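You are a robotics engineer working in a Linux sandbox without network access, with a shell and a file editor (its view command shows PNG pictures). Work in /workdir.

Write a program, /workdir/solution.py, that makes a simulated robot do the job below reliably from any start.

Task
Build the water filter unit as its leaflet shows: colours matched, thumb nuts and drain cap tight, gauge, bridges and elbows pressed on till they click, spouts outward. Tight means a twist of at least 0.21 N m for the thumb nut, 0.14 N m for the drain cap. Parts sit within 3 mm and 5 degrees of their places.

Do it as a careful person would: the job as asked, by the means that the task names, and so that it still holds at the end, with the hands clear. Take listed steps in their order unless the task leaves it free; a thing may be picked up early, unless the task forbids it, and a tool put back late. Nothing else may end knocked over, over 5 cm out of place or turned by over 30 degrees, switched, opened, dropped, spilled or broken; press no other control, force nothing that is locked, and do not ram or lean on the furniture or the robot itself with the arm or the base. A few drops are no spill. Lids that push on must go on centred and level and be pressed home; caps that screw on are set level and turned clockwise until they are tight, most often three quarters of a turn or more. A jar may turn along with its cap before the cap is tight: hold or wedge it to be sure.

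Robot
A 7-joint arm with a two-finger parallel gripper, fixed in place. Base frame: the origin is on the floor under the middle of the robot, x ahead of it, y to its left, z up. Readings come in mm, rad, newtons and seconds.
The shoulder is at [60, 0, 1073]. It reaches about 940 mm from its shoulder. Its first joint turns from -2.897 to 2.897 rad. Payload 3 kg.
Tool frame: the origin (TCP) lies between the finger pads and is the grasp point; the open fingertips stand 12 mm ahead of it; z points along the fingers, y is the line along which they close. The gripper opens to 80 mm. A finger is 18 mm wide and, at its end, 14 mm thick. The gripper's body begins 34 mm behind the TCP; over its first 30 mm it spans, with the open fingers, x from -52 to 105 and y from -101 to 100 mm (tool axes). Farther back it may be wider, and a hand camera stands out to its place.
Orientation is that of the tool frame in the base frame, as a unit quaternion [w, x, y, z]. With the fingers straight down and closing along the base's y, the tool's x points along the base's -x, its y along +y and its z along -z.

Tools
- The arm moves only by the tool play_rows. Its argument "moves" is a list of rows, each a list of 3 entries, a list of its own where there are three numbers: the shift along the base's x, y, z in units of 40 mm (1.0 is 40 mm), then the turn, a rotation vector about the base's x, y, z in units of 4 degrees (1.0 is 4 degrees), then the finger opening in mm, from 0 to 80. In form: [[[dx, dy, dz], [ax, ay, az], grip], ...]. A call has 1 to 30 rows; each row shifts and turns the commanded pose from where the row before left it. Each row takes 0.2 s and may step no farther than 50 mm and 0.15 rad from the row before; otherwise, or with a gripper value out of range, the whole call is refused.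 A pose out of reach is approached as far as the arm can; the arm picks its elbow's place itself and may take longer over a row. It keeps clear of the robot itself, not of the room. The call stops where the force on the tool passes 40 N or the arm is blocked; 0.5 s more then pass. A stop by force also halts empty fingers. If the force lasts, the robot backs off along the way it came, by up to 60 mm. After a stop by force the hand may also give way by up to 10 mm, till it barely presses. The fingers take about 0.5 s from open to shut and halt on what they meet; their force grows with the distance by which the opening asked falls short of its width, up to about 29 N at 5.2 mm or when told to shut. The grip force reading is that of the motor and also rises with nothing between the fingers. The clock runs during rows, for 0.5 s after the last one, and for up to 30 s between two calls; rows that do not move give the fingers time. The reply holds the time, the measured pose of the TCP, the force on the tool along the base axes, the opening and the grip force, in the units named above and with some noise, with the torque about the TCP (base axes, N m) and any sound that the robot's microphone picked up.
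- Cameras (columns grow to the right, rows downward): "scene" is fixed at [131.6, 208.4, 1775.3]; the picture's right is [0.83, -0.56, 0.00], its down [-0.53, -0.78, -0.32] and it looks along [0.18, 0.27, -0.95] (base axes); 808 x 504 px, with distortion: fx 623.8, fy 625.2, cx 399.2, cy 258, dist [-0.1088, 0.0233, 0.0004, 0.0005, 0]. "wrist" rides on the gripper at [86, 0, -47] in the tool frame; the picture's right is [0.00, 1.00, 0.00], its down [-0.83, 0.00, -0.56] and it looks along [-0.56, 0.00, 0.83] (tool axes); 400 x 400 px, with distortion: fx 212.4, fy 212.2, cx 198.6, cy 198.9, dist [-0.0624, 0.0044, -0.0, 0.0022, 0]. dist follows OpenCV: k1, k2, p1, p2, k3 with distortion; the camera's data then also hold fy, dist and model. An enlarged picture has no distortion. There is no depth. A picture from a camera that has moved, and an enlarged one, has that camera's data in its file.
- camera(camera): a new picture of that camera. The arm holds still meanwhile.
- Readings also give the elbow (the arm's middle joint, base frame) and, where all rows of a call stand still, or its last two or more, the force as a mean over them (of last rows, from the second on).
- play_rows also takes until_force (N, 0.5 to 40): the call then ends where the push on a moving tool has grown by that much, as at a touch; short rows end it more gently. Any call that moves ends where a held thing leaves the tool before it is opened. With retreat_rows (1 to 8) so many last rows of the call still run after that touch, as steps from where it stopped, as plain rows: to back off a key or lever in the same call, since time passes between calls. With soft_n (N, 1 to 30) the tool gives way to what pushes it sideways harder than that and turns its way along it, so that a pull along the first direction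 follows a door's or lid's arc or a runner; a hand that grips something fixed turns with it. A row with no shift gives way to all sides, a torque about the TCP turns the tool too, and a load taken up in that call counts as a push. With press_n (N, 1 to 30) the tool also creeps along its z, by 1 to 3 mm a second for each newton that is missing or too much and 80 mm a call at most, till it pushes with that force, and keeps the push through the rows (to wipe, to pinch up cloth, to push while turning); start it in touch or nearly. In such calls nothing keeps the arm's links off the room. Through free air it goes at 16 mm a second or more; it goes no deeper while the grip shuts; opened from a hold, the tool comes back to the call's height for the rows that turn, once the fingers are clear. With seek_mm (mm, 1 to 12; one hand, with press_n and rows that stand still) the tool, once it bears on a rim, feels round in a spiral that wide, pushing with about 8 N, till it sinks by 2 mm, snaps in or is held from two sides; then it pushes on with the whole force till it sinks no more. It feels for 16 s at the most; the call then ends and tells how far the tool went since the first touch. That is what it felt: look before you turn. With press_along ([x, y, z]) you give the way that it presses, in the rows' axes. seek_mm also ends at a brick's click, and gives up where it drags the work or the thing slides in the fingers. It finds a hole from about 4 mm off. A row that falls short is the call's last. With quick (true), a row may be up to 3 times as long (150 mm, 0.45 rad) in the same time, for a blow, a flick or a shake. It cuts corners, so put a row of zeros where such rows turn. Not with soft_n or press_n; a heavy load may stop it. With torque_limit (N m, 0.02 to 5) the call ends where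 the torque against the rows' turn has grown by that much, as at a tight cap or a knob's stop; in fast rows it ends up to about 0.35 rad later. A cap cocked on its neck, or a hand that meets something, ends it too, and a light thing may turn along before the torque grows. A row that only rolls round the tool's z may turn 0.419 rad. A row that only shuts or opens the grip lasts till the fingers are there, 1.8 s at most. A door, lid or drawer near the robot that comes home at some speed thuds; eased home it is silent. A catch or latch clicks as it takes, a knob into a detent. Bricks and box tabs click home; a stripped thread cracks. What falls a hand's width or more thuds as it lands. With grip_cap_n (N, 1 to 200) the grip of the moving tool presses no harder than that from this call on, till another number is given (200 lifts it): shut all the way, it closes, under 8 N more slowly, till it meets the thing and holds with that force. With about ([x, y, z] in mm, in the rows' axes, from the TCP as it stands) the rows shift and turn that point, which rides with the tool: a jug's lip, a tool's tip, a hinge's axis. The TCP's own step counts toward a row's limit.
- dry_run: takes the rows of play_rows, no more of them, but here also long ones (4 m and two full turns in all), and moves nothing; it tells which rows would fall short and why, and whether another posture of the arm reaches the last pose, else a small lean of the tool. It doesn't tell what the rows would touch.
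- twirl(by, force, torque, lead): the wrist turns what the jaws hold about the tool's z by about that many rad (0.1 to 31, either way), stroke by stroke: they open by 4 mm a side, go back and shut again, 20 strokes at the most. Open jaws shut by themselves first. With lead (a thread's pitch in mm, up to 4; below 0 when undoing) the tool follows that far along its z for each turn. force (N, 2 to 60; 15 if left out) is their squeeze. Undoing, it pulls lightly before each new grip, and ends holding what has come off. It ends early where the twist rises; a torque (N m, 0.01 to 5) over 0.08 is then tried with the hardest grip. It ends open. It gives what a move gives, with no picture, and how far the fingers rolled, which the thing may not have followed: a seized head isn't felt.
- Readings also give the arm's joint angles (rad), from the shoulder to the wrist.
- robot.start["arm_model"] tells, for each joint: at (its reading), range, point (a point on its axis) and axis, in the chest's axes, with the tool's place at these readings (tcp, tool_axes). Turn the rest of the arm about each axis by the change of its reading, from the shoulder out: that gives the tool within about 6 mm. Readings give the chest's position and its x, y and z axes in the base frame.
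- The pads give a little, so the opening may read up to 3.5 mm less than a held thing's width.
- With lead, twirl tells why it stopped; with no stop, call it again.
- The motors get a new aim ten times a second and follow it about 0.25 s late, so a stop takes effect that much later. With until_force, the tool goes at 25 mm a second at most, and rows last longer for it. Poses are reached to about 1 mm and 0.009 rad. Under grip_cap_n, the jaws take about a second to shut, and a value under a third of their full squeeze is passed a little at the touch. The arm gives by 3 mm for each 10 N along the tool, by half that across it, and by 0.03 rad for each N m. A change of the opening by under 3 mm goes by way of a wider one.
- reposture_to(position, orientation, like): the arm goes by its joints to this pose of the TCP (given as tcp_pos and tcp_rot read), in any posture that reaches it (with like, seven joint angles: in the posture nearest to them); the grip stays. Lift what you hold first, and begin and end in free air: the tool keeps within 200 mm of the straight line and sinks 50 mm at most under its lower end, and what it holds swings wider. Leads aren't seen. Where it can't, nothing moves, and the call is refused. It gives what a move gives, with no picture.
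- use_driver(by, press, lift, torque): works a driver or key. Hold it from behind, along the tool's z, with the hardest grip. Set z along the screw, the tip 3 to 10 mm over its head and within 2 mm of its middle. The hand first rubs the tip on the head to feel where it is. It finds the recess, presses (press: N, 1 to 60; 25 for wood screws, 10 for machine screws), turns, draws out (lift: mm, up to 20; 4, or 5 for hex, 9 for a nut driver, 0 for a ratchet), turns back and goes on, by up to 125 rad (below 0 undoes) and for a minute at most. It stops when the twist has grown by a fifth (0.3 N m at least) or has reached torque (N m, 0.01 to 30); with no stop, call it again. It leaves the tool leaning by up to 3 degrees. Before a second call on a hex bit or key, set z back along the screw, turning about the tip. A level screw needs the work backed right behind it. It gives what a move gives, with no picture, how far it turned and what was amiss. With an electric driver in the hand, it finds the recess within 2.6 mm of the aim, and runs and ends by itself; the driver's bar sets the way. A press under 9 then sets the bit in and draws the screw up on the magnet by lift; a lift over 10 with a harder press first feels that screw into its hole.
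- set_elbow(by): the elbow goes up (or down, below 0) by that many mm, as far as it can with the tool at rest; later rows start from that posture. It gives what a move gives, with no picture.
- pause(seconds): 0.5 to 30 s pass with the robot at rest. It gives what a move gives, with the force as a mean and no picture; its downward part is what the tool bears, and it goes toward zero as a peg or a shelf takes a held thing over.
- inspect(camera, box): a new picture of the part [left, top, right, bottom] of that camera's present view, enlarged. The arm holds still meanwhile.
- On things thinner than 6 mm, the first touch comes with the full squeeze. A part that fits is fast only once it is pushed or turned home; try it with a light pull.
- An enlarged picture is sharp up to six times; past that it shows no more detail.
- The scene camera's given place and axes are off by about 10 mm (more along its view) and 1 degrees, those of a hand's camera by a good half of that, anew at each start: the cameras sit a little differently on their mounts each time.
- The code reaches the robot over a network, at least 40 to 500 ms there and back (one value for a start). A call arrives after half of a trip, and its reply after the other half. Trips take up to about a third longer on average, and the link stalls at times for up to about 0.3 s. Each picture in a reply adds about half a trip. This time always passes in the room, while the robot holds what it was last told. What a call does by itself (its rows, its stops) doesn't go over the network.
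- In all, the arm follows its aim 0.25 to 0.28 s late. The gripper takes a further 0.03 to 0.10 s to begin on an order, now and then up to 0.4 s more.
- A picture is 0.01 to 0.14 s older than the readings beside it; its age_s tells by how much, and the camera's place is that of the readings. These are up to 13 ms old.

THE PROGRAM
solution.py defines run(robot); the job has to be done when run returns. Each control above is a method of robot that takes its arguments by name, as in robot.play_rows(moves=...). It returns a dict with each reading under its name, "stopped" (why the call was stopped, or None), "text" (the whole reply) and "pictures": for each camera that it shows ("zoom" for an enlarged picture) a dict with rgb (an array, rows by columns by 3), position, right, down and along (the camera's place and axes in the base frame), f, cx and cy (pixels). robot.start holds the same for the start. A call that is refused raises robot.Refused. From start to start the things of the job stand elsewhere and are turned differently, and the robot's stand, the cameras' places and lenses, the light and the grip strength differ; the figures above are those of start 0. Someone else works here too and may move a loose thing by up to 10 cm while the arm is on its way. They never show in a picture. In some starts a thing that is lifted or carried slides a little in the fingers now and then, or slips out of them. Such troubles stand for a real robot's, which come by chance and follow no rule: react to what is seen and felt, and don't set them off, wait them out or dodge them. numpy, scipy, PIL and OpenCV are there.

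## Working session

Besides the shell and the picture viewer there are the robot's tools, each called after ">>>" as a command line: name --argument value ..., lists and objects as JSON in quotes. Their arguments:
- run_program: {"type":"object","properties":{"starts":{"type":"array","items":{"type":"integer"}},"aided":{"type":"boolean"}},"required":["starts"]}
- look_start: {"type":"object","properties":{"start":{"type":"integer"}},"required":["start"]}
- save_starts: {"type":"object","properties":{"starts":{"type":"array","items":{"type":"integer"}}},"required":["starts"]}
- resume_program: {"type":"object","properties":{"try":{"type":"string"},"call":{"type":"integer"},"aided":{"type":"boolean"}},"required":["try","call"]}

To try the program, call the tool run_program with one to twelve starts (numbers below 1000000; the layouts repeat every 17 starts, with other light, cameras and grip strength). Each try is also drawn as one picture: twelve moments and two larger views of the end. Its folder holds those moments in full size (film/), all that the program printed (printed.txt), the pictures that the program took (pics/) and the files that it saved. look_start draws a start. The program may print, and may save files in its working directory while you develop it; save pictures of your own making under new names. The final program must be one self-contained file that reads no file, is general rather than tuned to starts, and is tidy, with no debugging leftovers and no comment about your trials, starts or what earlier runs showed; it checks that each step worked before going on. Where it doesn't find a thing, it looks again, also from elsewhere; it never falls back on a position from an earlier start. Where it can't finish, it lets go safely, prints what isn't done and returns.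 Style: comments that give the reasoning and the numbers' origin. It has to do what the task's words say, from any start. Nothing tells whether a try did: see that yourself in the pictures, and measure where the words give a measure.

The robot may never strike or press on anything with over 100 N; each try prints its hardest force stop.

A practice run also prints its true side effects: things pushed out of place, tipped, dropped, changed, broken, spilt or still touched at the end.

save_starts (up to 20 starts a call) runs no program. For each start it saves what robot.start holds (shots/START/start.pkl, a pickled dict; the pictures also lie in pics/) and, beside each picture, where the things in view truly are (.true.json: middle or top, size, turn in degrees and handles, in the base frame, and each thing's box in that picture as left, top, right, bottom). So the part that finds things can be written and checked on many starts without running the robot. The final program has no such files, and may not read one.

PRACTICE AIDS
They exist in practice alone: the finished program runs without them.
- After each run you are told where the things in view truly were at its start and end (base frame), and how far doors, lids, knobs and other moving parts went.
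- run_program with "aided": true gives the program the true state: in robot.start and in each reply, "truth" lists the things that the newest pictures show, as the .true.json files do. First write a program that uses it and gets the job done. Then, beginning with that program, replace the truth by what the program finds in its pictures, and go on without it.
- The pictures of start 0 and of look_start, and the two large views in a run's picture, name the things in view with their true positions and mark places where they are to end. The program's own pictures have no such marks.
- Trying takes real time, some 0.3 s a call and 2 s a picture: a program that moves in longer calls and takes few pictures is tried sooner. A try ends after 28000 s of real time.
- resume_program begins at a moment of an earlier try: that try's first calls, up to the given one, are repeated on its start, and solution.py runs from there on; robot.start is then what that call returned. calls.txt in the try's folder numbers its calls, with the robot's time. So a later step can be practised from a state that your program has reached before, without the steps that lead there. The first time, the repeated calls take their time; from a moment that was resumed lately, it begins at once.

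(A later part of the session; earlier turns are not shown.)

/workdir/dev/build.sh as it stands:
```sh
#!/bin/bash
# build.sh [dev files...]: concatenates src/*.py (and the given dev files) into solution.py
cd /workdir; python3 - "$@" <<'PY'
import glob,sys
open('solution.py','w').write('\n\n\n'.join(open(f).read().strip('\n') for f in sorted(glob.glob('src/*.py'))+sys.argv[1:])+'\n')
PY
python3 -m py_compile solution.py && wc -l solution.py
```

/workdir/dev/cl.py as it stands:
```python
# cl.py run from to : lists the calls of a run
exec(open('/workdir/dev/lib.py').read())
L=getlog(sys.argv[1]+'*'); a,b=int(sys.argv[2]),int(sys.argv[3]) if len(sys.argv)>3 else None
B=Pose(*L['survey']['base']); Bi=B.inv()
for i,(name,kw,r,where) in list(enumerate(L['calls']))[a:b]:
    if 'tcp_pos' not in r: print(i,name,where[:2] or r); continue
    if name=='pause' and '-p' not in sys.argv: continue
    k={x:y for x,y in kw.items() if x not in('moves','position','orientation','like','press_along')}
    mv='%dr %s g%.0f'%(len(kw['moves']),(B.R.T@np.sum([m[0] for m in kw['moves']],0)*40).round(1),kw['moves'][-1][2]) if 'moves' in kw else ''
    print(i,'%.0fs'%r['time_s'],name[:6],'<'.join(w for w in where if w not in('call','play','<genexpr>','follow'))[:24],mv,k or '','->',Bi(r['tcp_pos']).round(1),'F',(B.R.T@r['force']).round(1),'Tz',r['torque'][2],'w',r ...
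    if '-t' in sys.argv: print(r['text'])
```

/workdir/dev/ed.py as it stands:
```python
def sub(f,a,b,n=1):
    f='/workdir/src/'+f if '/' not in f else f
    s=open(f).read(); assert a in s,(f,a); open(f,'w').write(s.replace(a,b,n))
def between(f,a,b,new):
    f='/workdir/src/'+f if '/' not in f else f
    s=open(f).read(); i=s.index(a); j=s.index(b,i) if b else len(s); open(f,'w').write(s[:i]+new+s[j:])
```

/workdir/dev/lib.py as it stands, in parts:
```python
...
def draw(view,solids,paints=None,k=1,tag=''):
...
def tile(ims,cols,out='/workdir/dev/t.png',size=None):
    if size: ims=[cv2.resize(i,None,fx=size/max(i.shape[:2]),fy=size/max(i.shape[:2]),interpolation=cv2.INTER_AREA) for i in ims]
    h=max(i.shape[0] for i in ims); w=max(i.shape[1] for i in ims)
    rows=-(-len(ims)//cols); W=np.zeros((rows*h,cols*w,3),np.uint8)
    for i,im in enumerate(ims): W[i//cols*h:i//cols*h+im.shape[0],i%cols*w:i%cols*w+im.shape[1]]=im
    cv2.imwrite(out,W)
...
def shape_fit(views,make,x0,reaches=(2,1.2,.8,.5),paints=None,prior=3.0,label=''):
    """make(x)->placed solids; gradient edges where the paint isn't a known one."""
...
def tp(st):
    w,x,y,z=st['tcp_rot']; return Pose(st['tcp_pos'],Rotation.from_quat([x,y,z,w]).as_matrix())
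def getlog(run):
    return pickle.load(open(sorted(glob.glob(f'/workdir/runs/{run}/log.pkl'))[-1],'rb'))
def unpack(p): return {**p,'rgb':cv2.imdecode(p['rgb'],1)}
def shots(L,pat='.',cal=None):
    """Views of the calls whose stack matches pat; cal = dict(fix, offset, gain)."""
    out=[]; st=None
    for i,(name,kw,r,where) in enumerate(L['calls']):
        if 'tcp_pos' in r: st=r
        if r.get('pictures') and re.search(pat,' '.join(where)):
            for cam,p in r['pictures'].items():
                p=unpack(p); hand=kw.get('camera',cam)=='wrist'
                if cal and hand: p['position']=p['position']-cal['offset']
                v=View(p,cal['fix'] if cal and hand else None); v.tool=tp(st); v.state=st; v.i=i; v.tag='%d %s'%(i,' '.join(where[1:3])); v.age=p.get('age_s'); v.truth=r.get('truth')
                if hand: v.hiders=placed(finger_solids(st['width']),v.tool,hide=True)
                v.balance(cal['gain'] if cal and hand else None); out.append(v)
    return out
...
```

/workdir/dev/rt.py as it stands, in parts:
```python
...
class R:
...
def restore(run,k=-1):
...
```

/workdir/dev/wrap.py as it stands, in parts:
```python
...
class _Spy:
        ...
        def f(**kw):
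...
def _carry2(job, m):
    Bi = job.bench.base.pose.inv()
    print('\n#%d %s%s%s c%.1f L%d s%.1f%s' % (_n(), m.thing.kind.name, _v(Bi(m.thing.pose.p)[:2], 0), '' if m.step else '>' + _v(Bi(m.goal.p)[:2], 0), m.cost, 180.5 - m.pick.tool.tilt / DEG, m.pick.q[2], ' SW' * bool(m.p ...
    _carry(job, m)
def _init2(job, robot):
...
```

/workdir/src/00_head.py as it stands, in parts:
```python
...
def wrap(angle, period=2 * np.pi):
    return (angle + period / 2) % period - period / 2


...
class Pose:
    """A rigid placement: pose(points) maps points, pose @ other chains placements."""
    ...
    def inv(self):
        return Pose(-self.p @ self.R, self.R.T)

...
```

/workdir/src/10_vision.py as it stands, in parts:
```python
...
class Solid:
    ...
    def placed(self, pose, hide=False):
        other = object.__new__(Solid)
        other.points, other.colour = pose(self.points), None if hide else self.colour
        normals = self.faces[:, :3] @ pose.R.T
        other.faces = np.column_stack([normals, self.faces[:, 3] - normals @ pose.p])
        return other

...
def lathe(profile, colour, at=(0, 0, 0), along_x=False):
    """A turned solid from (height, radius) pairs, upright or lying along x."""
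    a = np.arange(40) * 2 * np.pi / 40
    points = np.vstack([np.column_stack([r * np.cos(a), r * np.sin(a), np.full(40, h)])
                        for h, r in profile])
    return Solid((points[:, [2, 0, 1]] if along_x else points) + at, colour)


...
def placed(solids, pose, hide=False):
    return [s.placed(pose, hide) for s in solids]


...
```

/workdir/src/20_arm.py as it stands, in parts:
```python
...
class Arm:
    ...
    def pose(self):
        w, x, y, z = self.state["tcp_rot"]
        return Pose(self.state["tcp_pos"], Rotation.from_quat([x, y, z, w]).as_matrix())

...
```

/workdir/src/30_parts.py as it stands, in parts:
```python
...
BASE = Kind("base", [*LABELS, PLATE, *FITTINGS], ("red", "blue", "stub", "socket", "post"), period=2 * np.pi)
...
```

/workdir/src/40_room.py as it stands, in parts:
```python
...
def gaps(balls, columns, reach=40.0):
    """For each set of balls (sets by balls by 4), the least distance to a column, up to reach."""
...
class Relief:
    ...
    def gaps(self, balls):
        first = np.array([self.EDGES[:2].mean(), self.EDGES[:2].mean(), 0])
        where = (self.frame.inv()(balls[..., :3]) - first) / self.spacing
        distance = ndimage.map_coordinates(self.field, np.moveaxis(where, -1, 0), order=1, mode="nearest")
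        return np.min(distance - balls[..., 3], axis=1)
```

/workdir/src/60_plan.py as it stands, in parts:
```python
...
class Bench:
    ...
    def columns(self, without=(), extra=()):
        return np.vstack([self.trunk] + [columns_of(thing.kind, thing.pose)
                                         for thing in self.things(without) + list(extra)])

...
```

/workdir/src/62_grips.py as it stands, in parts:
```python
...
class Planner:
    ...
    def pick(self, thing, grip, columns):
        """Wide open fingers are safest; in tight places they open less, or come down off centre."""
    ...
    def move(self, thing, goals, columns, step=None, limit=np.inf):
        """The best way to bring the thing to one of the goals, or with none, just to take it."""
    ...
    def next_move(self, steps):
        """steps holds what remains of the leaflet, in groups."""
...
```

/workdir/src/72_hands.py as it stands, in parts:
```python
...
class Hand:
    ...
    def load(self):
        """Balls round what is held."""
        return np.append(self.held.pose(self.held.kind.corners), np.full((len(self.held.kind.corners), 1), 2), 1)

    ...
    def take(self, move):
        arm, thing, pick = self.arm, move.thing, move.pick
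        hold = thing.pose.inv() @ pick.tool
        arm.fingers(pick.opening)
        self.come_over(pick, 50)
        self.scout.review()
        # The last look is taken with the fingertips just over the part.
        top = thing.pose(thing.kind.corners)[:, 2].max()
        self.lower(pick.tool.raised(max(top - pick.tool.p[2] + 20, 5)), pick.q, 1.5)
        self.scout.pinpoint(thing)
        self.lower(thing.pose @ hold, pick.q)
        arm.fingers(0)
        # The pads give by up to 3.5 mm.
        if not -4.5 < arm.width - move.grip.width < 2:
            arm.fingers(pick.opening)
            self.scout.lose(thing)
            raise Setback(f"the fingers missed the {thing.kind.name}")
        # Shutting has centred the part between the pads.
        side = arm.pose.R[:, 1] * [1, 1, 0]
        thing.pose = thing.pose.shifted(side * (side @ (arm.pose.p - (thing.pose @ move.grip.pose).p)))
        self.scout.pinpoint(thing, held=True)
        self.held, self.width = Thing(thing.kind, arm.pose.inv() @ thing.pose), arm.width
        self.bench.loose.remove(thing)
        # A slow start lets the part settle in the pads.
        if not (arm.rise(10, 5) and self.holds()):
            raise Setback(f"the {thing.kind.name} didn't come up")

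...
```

View /workdir/runs/021_start3/film.png

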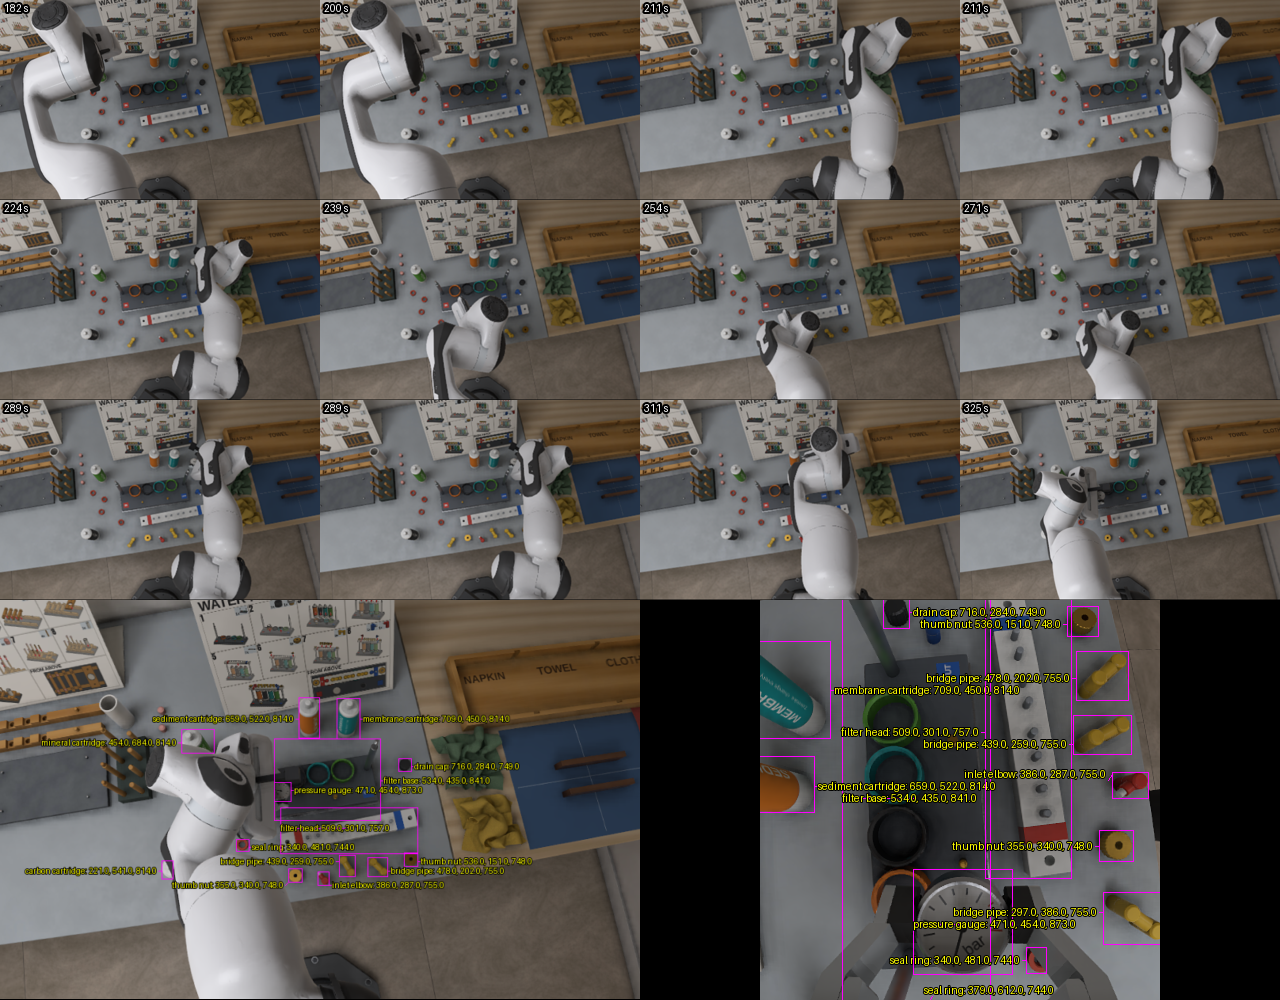

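```bash
cd /workdir; export OMP_NUM_THREADS=1; cat > /tmp/q.py <<'E'
exec(open('/workdir/dev/rt.py').read().split("if __name__")[0])
L=getlog('021*'); B=Pose(*L['survey']['base'])
r=L['calls'][49][2]; T=tp(r); print(r['text']); print(B.R.T@T.R)
for z in (203,190,170,164,150): print(z,T.inv()(B([-142,24,z])))
D,b,P,steps=restore('021_start3'); 
balls=P.pilot.balls(np.array([r['joint angles']]),36.5)[0]
g=np.array([gaps(x[None,None],b.columns())[0] for x in balls]); 
for i in np.argsort(g)[:5]: print(g[i],T.inv()(balls[i,:3]),balls[i,3])
m=P.next_move(steps); print(m.thing.kind.name,m.place.cost,B.R.T@m.place.tool.R,B.inv()(m.place.tool.p))
balls=P.balls(m.place)[0]
g=np.array([gaps(x[None,None],b.columns([m.thing]))[0] for x in balls]); 
for i in np.argsort(g)[:5]: print(g[i],m.place.tool.inv()(balls[i,:3]),balls[i,3])
E
python3 /tmp/q.py
```

```text
time_s: 325.1
tcp_pos: [470.9, 452.3, 882.5]
tcp_rot: [0.139, 0.853, -0.399, 0.306]
force: [0.7, -1.4, 1.2]
torque: [0.12, 0.05, 0.01]
width: 36.5
grasp_force: 41.1
joint angles: [0.935, 0.562, 0.073, 1.803, -0.771, 1.152, -0.803]
elbow: [197.0, 196.2, 1295.8]
joints allow a turn about the tool's z of: [3.84, -2.967]
chest position: [-0.0, -0.5, 1072.9]
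chest axes: [[1.0, 0.0, 0.0001], [0.0, 1.0, 0.0005], [-0.0001, -0.0005, 1.0]]
stopped in row 14: the force on the tool changed by as much as was asked; the commanded pose now lies on the row's line, as far along as the tool got
[[ 0.77 -0.08  0.63]
 [-0.07 -1.   -0.05]
 [ 0.63 -0.01 -0.77]]
203 [ -30.58  -49.68 -102.96]
190 [-38.81 -49.59 -92.9 ]
170 [-51.47 -49.45 -77.42]
164 [-55.27 -49.41 -72.77]
150 [-64.13 -49.31 -61.94]
-4.768404 [ -48.22  -48.45 -114.85] 22.0
-1.9770947 [ -0.22 -36.41 -97.88] 32.0
2.6732025 [ -0.19 -72.41 -97.87] 32.0
11.608852 [ -0.2  -36.39 -67.88] 32.0
15.113853 [ -0.18 -72.39 -67.87] 32.0
gauge 7.971958228967708e-07 [[ 0.2   0.97  0.17]
 [ 0.74 -0.26  0.62]
 [ 0.64  0.   -0.77]] [-58. -33.  49.]
9.4279175 [-5.  27.5  8.3] 4.0
9.4279175 [-5.  33.5  8.3] 4.0
9.4279175 [ -5.  -33.5   8.3] 4.0
9.4279175 [ -5.  -27.5   8.3] 4.0
9.616823 [  5.  -33.5   8.3] 4.0
```

```bash
cd /workdir; export OMP_NUM_THREADS=1; cat > dev/ov.py <<'E'
# ov.py run [regex] [from] [to] [size]: overlays of the single-view fits
exec(open('/workdir/dev/lib.py').read())
L=getlog(sys.argv[1]+'*'); pat=sys.argv[2] if len(sys.argv)>2 else '.'
a,b=(int(sys.argv[3]),int(sys.argv[4])) if len(sys.argv)>4 else (0,10**6); size=int(sys.argv[5]) if len(sys.argv)>5 else 300
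ims=[]
for n,tag,x,share,uv in L['fits']:
    if not(a<=n<=b and re.search(pat,tag)): continue
    i=max(i for i in range(n+1) if L['calls'][i][2].get('pictures'))
    p=unpack(list(L['calls'][i][2]['pictures'].values())[0]); im=p['rgb'][...,::-1]; k=size/im.shape[0]
    im=cv2.resize(im,None,fx=k,fy=k,interpolation=cv2.INTER_AREA)
    for u in uv: cv2.circle(im,tuple(int(round(((c+.5)*k-.5)*16)) for c in u),12,(255,0,255),-1,cv2.LINE_AA,4)
    cv2.putText(im,'%d %s %.2f'%(n,tag,share),(3,14),0,.5,(0,255,255),1); ims.append(im)
tile(ims,min(len(ims),1500//size)); print(len(ims))
E
python3 dev/ov.py 021 . 0 100 300
```

```text
5
```

View /workdir/dev/t.png

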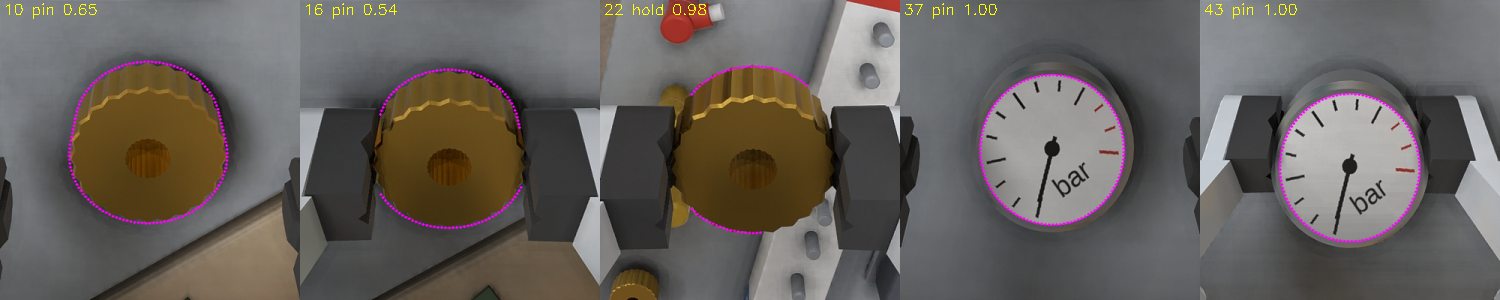

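```bash
cd /workdir; cat > /tmp/e.py <<'E'
exec(open('/workdir/dev/ed.py').read())
sub('72_hands.py',"""        hold = thing.pose.inv() @ pick.tool
""","""        # Of the poses in which the part looks the same, this is the one that the grip refers to.
        hold = move.grip.pose @ Pose((0, pick.sweep, 0))
        thing.pose = pick.tool @ hold.inv()
""")
sub('/workdir/dev/wrap.py',"print('\\n' + _tb.format_exc()[-900:])","print('\\n' + ' < '.join('%s:%d' % (f.name, f.lineno) for f in _tb.extract_tb(_sys.exc_info()[2])[::-1][:6]), repr(_sys.exc_info()[1]))")
E
python3 /tmp/e.py; cat > dev/rs.py <<'E'
# rs.py run: makes that run's checkpoints the ones to resume from, and lists their call numbers
import pickle,glob,sys,shutil
d=glob.glob('/workdir/runs/%s*'%sys.argv[1])[0]; shutil.copy(d+'/marks.pkl','/workdir/dev/resume.pkl')
n=len(pickle.load(open(d+'/log.pkl','rb'))['calls'])-1; total=int(open(d+'/calls.txt').read().strip().split('\n')[-1].split()[0])
print(d,'offset',total-n,[(D['call'],D['call']+total-n) for D in pickle.load(open(d+'/marks.pkl','rb'))])
E
python3 dev/rs.py 021; dev/build.sh dev/wrap.py
```

```text
/workdir/runs/021_start3 offset 119 [(0, 119), (27, 146)]
1939 solution.py
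```

>>> resume_program --try "021_start3" --call 146 --aided true

```text
start 3: the program ran to its end; ended at 703 s after 271 calls; force stops 0; side effects: fu drain is still touched; picture: runs/022_start3/film.png
truly, at the start (base frame, mm): filter base middle [534.0, 435.0, 841.0], turned -45.0 degrees; sediment cartridge middle [659.0, 522.0, 814.0], turned 2.0 degrees; carbon cartridge middle [221.0, 541.0, 814.0], turned -139.0 degrees; membrane cartridge middle [709.0, 450.0, 814.0], turned -90.0 degrees; mineral cartridge middle [454.0, 684.0, 814.0], turned -164.0 degrees; seal ring middle [371.0, 676.0, 744.0], turned 131.0 degrees; seal ring middle [379.0, 612.0, 744.0], turned -179.0 degrees; seal ring middle [340.0, 481.0, 744.0], turned -99.0 degrees; seal ring middle [325.0, 585.0, 744.0], turned -96.0 degrees; filter head middle [509.0, 301.0, 757.0], turned -43.0 degrees; pressure gauge middle [773.0, 373.0, 754.0], turned 47.0 degrees; drain cap middle [716.0, 284.0, 749.0], turned -137.0 degrees; thumb nut middle [794.0, 315.0, 748.0], turned 33.0 degrees; thumb nut middle [536.0, 151.0, 748.0], turned 77.0 degrees; bridge pipe middle [297.0, 386.0, 755.0], turned -176.0 degrees; bridge pipe middle [439.0, 259.0, 755.0], turned -113.0 degrees
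truly, at the end (base frame, mm): filter base middle [534.0, 434.0, 841.0], turned -45.0 degrees; sediment cartridge middle [659.0, 522.0, 814.0], turned 2.0 degrees; carbon cartridge middle [221.0, 541.0, 814.0], turned -139.0 degrees; membrane cartridge middle [709.0, 450.0, 814.0], turned -90.0 degrees; mineral cartridge middle [454.0, 684.0, 814.0], turned -164.0 degrees; seal ring middle [371.0, 676.0, 744.0], turned 131.0 degrees; seal ring middle [379.0, 612.0, 744.0], turned -179.0 degrees; seal ring middle [340.0, 481.0, 744.0], turned -99.0 degrees; seal ring middle [325.0, 585.0, 744.0], turned -96.0 degrees; filter head middle [509.0, 301.0, 757.0], turned -43.0 degrees; drain cap middle [552.0, 370.0, 779.0], turned 119.0 degrees; thumb nut middle [355.0, 340.0, 748.0], turned 82.0 degrees; thumb nut middle [536.0, 151.0, 748.0], turned 77.0 degrees; bridge pipe middle [297.0, 386.0, 755.0], turned -176.0 degrees; outlet elbow middle [660.0, 271.0, 755.0], turned -101.0 degrees; filter leaflet middle [777.0, 628.0, 873.0], turned -42.0 degrees
checkpoint ['/workdir/dev/resume.pkl']
mark 27 0.009000000000000008

#0 gauge(212,125) c0.6 L40 s0.0 pin(-0.3,0.7,0.0)1.00 pin(-0.7,-0.2,-0.0)1.00 hold(6.2,-3.2,-4.2)0.65 aim(1.4,1.8,0.0)0.83   !![39 play_rows] stopped in row 10: it sank and bears again, or is held from two sides; the commanded pose is now the measured one
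 end(-1.1,-2.6,-0.2) click
#42 drain cap(236,23) c0.7 L0 s0.4 pin(-0.4,-0.3,0.0)0.61 pin(-3.2,-1.7,0.0)0.69 hold(-0.8,0.9,-4.5)0.93 aim(-0.9,-0.2,-0.0)0.94   !![83 play_rows] stopped in row 10: it sank and bears again, or is held from two sides; the commanded pose is now the measured one

screw:1791 < fit:1730 < carry_out:1830 < _carry2:1910 < advance:1825 < _advance2:1906 Setback("the drain cap didn't get tight")

cpu 16 s, calls 272, pictures 10
```

```bash
cd /workdir; export OMP_NUM_THREADS=1; python3 dev/cl.py 022 18 125 | cut -c1-190; python3 dev/ov.py 022 . 0 1000 300
```

```text
18 309s play_r travel<come_over<fit<car 30r [-47.  -44.6 183. ] g0  -> [165.6  80.9 215.7] F [ 0.  -0.8 -1.6] Tz 0.01 w 36.7 
19 315s play_r travel<come_over<fit<car 25r [-222.7 -113.2   -3. ] g0  -> [-57.5 -31.8 213.3] F [0.4 0.7 0.1] Tz 0.0 w 36.7 
20 316s repost settle<travel<come_over<   -> [-57.6 -32.8 212.2] F [-0.4 -0.6 -0.1] Tz 0.03 w 36.7 
21 318s play_r travel<come_over<fit<car 1r [ -0.4  -0.2 -26.6] g0  -> [-59.8 -33.8 186.3] F [ 0.4  0.1 -0.8] Tz -0.01 w 36.7 
22 322s play_r lower<fit<carry_out<_car 8r [  2.5   0.5 -95.4] g0 {'until_force': 3.5} -> [-57.  -32.3  90.5] F [-0.4 -0.4 -1. ] Tz -0.03 w 36.7 
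23 324s repost settle<lower<fit<carry_o   -> [-57.5 -33.   88.8] F [ 0.6 -0.4 -0.5] Tz -0.02 w 36.7 
25 inspect ['zoom', 'check_hold']
26 inspect ['zoom', 'aim']
27 330s play_r lower<fit<carry_out<_car 3r [ -0.2   2.  -23. ] g0 {'until_force': 3.5} -> [-56.9 -31.   65.6] F [ 0.5 -1.1 -0.4] Tz 0.02 w 36.7 
28 332s repost settle<lower<fit<carry_o   -> [-57.1 -30.9  63.8] F [ 0.1 -0.8 -1. ] Tz -0.03 w 36.7 
30 334s repost settle<lower<fit<carry_o   -> [-58.2 -30.8  63.9] F [-0.1  0.1 -0.4] Tz 0.01 w 36.7 
32 337s repost settle<lower<fit<carry_o   -> [-58.2 -30.8  63.8] F [-0.6 -0.4  0. ] Tz 0.03 w 36.7 
34 340s repost settle<lower<fit<carry_o   -> [-57.  -30.8  63.8] F [-0.4  0.1 -0.7] Tz 0.03 w 36.7 
36 343s repost settle<lower<fit<carry_o   -> [-57.  -30.8  63.8] F [-0.2 -0.5 -0.5] Tz -0.01 w 36.7 
38 347s play_r rise<push<_push2<fit<car 14r [  0.   0. -20.] g0 {'until_force': 8} -> [-58.4 -32.7  59. ] F [-0.2 -0.9  1.5] Tz -0.02 w 36.7 stopped in row 7: the force on the tool 
39 350s play_r stand<push<_push2<fit<ca 10r [0. 0. 0.] g0 {'press_n': 12, 'seek_mm': 4} -> [-58.8 -33.7  48.7] F [-1.3 -0.2  1.3] Tz -0.02 w 36.7 stopped in row 10: it sank and bears aga
40 352s play_r stand<push<_push2<fit<ca 8r [0. 0. 0.] g0 {'press_n': 13} -> [-58.8 -33.7  48.7] F [ 0.1 -2.8 13.1] Tz 0.07 w 36.7 
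41 354s play_r stand<fingers<let_go<fit 1r [0. 0. 0.] g47  -> [-58.6 -33.7  48.7] F [-0.6  0.1  0.5] Tz -0.01 w 47.5 
42 356s play_r rise<let_go<fit<carry_ou 4r [ 0.   0.  27.5] g47  -> [-58.4 -32.6  71.1] F [ 0.1 -0.4  0.3] Tz -0.03 w 47.5 
43 358s play_r stand<fingers<take<carry 1r [0. 0. 0.] g45  -> [-58.6 -32.7  70.9] F [ 0.4 -0.5 -0.7] Tz 0.03 w 44.6 
44 365s play_r travel<come_over<take<ca 30r [227.8  74.1 185.7] g45  -> [167.6  40.3 256. ] F [ 0.7 -0.1 -0.6] Tz 0.01 w 44.6 
45 369s play_r travel<come_over<take<ca 13r [ 66.5 -18.7  -5.7] g45  -> [236.3  21.8 250.5] F [ 0.4 -0.4 -0.3] Tz 0.01 w 44.6 
46 371s repost settle<travel<come_over<   -> [236.   22.8 251.1] F [ 0.  -1.1 -1.2] Tz 0.01 w 44.6 
47 373s play_r travel<come_over<take<ca 3r [ -0.3  -0.1 -88.4] g45  -> [235.3  22.4 163.5] F [-0.   0.3  1. ] Tz -0.01 w 44.6 
49 camera ['wide', 'review']
50 382s play_r lower<take<carry_out<_ca 10r [  -0.     0.8 -123.3] g45 {'until_force': 3.5} -> [236.3  22.9  38.5] F [ 0.1  0.3 -0.4] Tz 0.02 w 44.6 
51 383s repost settle<lower<take<carry_   -> [235.4  22.8  37.3] F [0.6 0.1 0.1] Tz 0.0 w 44.6 
53 inspect ['zoom', 'pinpoint']
54 387s play_r lower<take<carry_out<_ca 3r [  0.1  -0.7 -20. ] g45 {'until_force': 3.5} -> [236.3  22.8  17.4] F [0.1 0.5 0.3] Tz -0.01 w 44.6 
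55 389s repost settle<lower<take<carry_   -> [236.2  22.8  15.6] F [-0.1  0.1  0. ] Tz 0.01 w 44.6 
57 391s repost settle<lower<take<carry_   -> [235.1  21.9  15.7] F [-0.4 -0.1 -0.1] Tz 0.01 w 44.6 
59 394s play_r stand<fingers<take<carry 1r [0. 0. 0.] g0  -> [235.8  21.9  15.5] F [-0.5  0.8  0.5] Tz -0.02 w 25.6 
61 inspect ['zoom', 'pinpoint']
62 398s play_r rise<take<carry_out<_car 3r [ 0.  0. 10.] g0  -> [235.3  21.5  25.4] F [ 0.4  0.5 -0.4] Tz 0.0 w 25.6 
63 403s play_r travel<come_over<fit<car 17r [-177.3  -54.5  220. ] g0  -> [ 57.5 -32.1 244.6] F [-0.9 -0.9  0.4] Tz 0.0 w 25.6 
64 405s repost settle<travel<come_over<   -> [ 58.1 -32.9 245.5] F [0.3 0.8 0.3] Tz -0.02 w 25.6 
65 407s play_r travel<come_over<fit<car 2r [ -0.1  -0.1 -67.5] g0  -> [ 58.4 -33.5 177.1] F [-0.4 -0.3 -0.7] Tz -0.04 w 25.6 
66 412s play_r lower<fit<carry_out<_car 8r [  1.    3.5 -95.8] g0 {'until_force': 3.5} -> [ 59.6 -30.   81.5] F [0.6 0.4 0.4] Tz 0.03 w 25.6 
67 413s repost settle<lower<fit<carry_o   -> [ 59.5 -30.   79.4] F [0.7 0.1 0. ] Tz -0.01 w 25.6 
69 inspect ['zoom', 'check_hold']
70 inspect ['zoom', 'aim']
71 419s play_r lower<fit<carry_out<_car 3r [  0.   -0.6 -22.9] g0 {'until_force': 3.5} -> [ 58.9 -30.1  56.4] F [-0.1  0.1 -0.2] Tz 0.0 w 25.6 
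72 420s repost settle<lower<fit<carry_o   -> [ 58.9 -30.3  54.9] F [ 0.3 -0.8  0.2] Tz 0.01 w 25.6 
74 423s repost settle<lower<fit<carry_o   -> [ 58.9 -30.5  54.8] F [ 0.  -0.8 -0.1] Tz 0.01 w 25.6 
76 426s repost settle<lower<fit<carry_o   -> [ 59.  -30.8  54. ] F [ 0.6  0.2 -0.5] Tz 0.0 w 25.6 
78 429s repost settle<lower<fit<carry_o   -> [ 58.9 -30.9  53.8] F [ 0.4  0.3 -1. ] Tz -0.02 w 25.6 
80 431s repost settle<lower<fit<carry_o   -> [ 58.9 -30.9  53.8] F [0.1 0.5 0. ] Tz 0.03 w 25.6 
82 435s play_r rise<screw<fit<carry_out 12r [  0.   0. -11.] g0 {'until_force': 2.5} -> [ 58.9 -30.9  52.2] F [-0.5  0.4  0.2] Tz 0.02 w 25.6 stopped in row 4: the force on the tool 
83 440s play_r stand<screw<fit<carry_ou 10r [0. 0. 0.] g0 {'press_n': 6, 'seek_mm': 3} -> [ 57.6 -32.9  45.9] F [ 0.5  0.4 -0.5] Tz -0.02 w 25.6 stopped in row 10: it sank and bears aga
84 442s play_r roll<screw<fit<carry_out 5r [ 0.4 -0.2  0. ] g0 {'press_n': 2, 'torque_limit': 0.1} -> [ 57.7 -33.   45.8] F [-0.1 -1.3  2.7] Tz -0.03 w 25.6 
85 444s play_r stand<fingers<screw<fit< 1r [0. 0. 0.] g39  -> [ 57.6 -32.9  44.8] F [-0.4  0.3  0.5] Tz 0.0 w 39.1 
86 447s play_r roll<screw<fit<carry_out 9r [-0.7 -0.3  0. ] g39  -> [ 57.5 -33.6  45. ] F [ 0.3  0.  -0.3] Tz 0.02 w 39.1 
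87 448s repost settle<screw<fit<carry_o   -> [ 57.2 -33.5  44.9] F [ 0.5 -0.2 -0.1] Tz -0.01 w 39.1 
89 451s repost settle<screw<fit<carry_o   -> [ 57.2 -33.5  44.9] F [ 0.1 -0.4 -0.3] Tz -0.01 w 39.1 
91 454s repost settle<screw<fit<carry_o   -> [ 57.2 -33.6  43.8] F [ 0.4 -0.6 -0.1] Tz 0.0 w 39.1 
93 456s repost settle<screw<fit<carry_o   -> [ 58.2 -33.6  44. ] F [ 0.8 -0.1  0.7] Tz -0.01 w 39.1 
95 459s repost settle<screw<fit<carry_o   -> [ 57.2 -33.7  45.2] F [-0.1 -0.2  0.6] Tz -0.02 w 39.1 
97 462s play_r stand<fingers<screw<fit< 1r [0. 0. 0.] g0  -> [ 57.2 -33.8  45. ] F [-0.1 -0.1  1.7] Tz -0.06 w 25.6 
98 465s play_r roll<screw<fit<carry_out 9r [0.1 0.3 0. ] g0 {'press_n': 2, 'torque_limit': 0.1} -> [ 56.8 -33.3  44.7] F [-2.1  3.5  1.1] Tz -0.01 w 25.6 
99 467s play_r stand<fingers<screw<fit< 1r [0. 0. 0.] g39  -> [ 56.8 -33.3  44.7] F [ 0.1  0.3 -0.1] Tz 0.02 w 38.7 
100 470s play_r roll<screw<fit<carry_out 10r [ 0.  -0.9  0. ] g39  -> [ 57.4 -34.6  42.6] F [ 1.1  0.4 -0.6] Tz 0.0 w 38.7 
101 471s repost settle<screw<fit<carry_o   -> [ 57.8 -33.6  44. ] F [0.3 0.4 0.3] Tz 0.01 w 38.7 
103 474s play_r stand<fingers<screw<fit< 1r [0. 0. 0.] g0  -> [ 57.4 -33.4  44.1] F [-0.1 -0.1  0.2] Tz 0.02 w 26.2 
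104 476s play_r roll<screw<fit<carry_out 1r [0. 0. 0.] g0 {'press_n': 2, 'torque_limit': 0.1} -> [ 57.4 -33.4  44.1] F [-0.4 -0.1  0.1] Tz 0.0 w 26.2 
105 477s play_r stand<fingers<screw<fit< 1r [0. 0. 0.] g39  -> [ 57.4 -33.4  44.1] F [ 0.1 -0.8 -0.5] Tz 0.02 w 39.2 
106 478s play_r roll<screw<fit<carry_out 1r [0. 0. 0.] g39  -> [ 57.4 -33.4  44.1] F [-0.4 -0.4  0.4] Tz 0.04 w 39.2 
107 480s repost settle<screw<fit<carry_o   -> [ 57.4 -33.4  44.1] F [0.8 0.  0. ] Tz 0.03 w 39.2 
109 482s play_r stand<fingers<screw<fit< 1r [0. 0. 0.] g0  -> [ 57.4 -33.4  44.1] F [ 1.  -0.7  0.3] Tz -0.02 w 26.3 
110 484s play_r roll<screw<fit<carry_out 1r [0. 0. 0.] g0 {'press_n': 2, 'torque_limit': 0.1} -> [ 57.4 -33.4  44.1] F [-0.3 -0.  -0.1] Tz -0.02 w 26.3 
111 485s play_r stand<fingers<screw<fit< 1r [0. 0. 0.] g39  -> [ 57.4 -33.4  44.1] F [-0.1 -0.3  0.9] Tz 0.03 w 39.1 
112 486s play_r roll<screw<fit<carry_out 1r [0. 0. 0.] g39  -> [ 57.4 -33.4  44.1] F [ 0.4 -0.4  0.5] Tz 0.03 w 39.1 
113 488s repost settle<screw<fit<carry_o   -> [ 57.4 -33.4  44.1] F [ 0.2 -0.8 -0.4] Tz 0.01 w 39.1 
115 491s play_r stand<fingers<screw<fit< 1r [0. 0. 0.] g0  -> [ 57.4 -33.4  44.1] F [ 0.3  0.1 -0.7] Tz 0.02 w 26.2 
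116 492s play_r roll<screw<fit<carry_out 1r [0. 0. 0.] g0 {'press_n': 2, 'torque_limit': 0.1} -> [ 57.4 -33.4  44.1] F [-0.1 -0.4  0.2] Tz 0.02 w 26.2 
117 493s play_r stand<fingers<screw<fit< 1r [0. 0. 0.] g39  -> [ 57.4 -33.4  44.1] F [0.3 0.  0.4] Tz -0.02 w 39.0 
118 494s play_r roll<screw<fit<carry_out 1r [0. 0. 0.] g39  -> [ 57.4 -33.4  44.1] F [-0.7  0.3 -0.5] Tz 0.0 w 39.0 
119 496s repost settle<screw<fit<carry_o   -> [ 57.4 -33.4  44.1] F [-0.6  0.6 -0.4] Tz 0.0 w 39.0 
121 499s play_r stand<fingers<screw<fit< 1r [0. 0. 0.] g0  -> [ 57.4 -33.4  44.1] F [ 0.1 -0.6 -0.2] Tz 0.01 w 26.1 
122 500s play_r roll<screw<fit<carry_out 1r [0. 0. 0.] g0 {'press_n': 2, 'torque_limit': 0.1} -> [ 57.4 -33.4  44.1] F [-0.6 -0.6  0.4] Tz 0.01 w 26.1 
123 501s play_r stand<fingers<screw<fit< 1r [0. 0. 0.] g39  -> [ 57.4 -33.4  44.1] F [-0.4  1.1 -0.3] Tz -0.04 w 39.2 
124 503s play_r roll<screw<fit<carry_out 1r [0. 0. 0.] g39  -> [ 57.4 -33.4  44.1] F [-0.1  0.3  0.9] Tz 0.01 w 39.2 
8
```

View /workdir/dev/t.png

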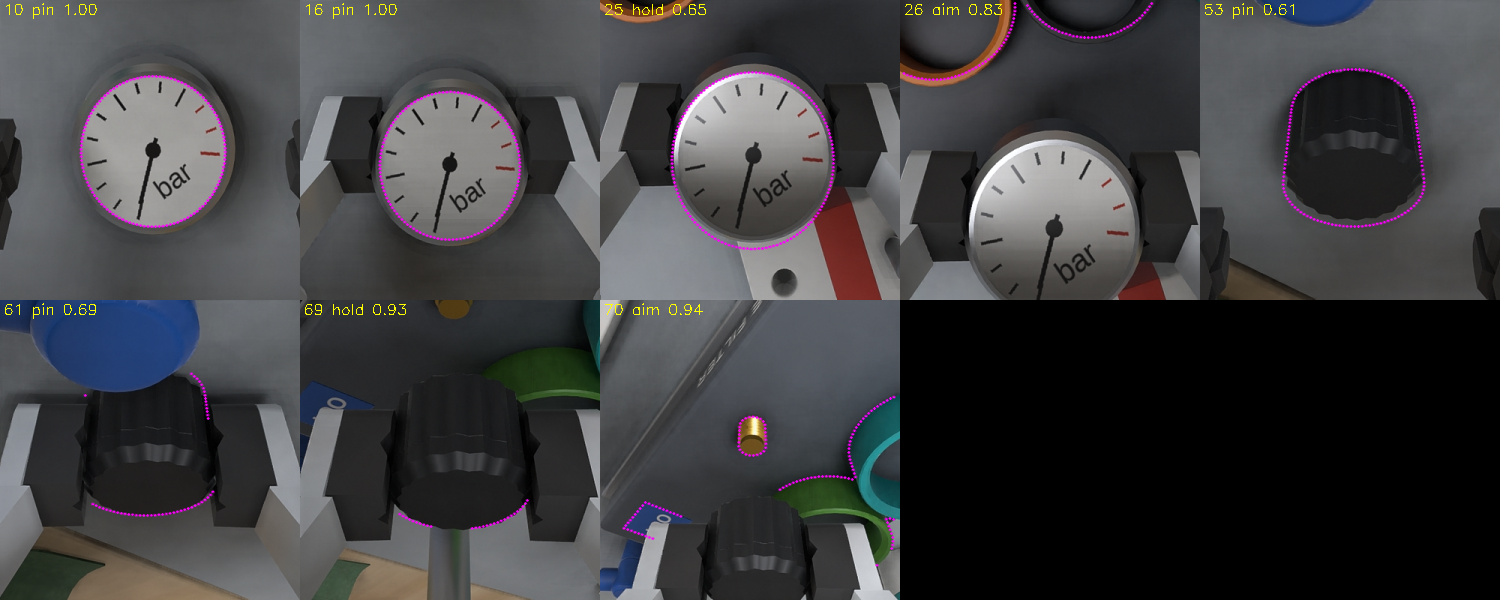

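```bash
cd /workdir; export OMP_NUM_THREADS=1; cat > /tmp/q.py <<'E'
exec(open('/workdir/dev/lib.py').read())
L=getlog('022*'); cal=L['survey']; V={v.i:v for v in shots(L,'.',cal)}
B=Pose(*cal['base'])
print([t for t in V[53].truth if 'cap' in t['name']])
p=B([235.7,22.3,0])
def mk(x): return [lathe([(0,x[2]),(x[3],x[2]),(18+x[5],x[4])],'black',p+[x[0],x[1],0])]
x=shape_fit([V[53]],mk,[0,0,13,15.5,11.7,0],prior=np.array([3,3,2,2,2,.05]).mean(),label='cap')
ims=[draw(V[53],mk(x),k=1.5),draw(V[70],placed(BASE.solids,B),k=1.5)]
tile(ims,2)
E
python3 /tmp/q.py
```

```text
[{'name': 'drain cap', 'centre': [716.0, 284.0, 749.0], 'size': [27.0, 27.0, 18.0], 'yaw': -137.0, 'tilt': 0, 'foot_top_z': [740.0, 758.0]}]
cap [ 0.54  0.   13.69 14.53 12.   -1.07] 
     sd [0.18 0.05 0.08 0.46 0.38 0.33] med 0.111 124
```

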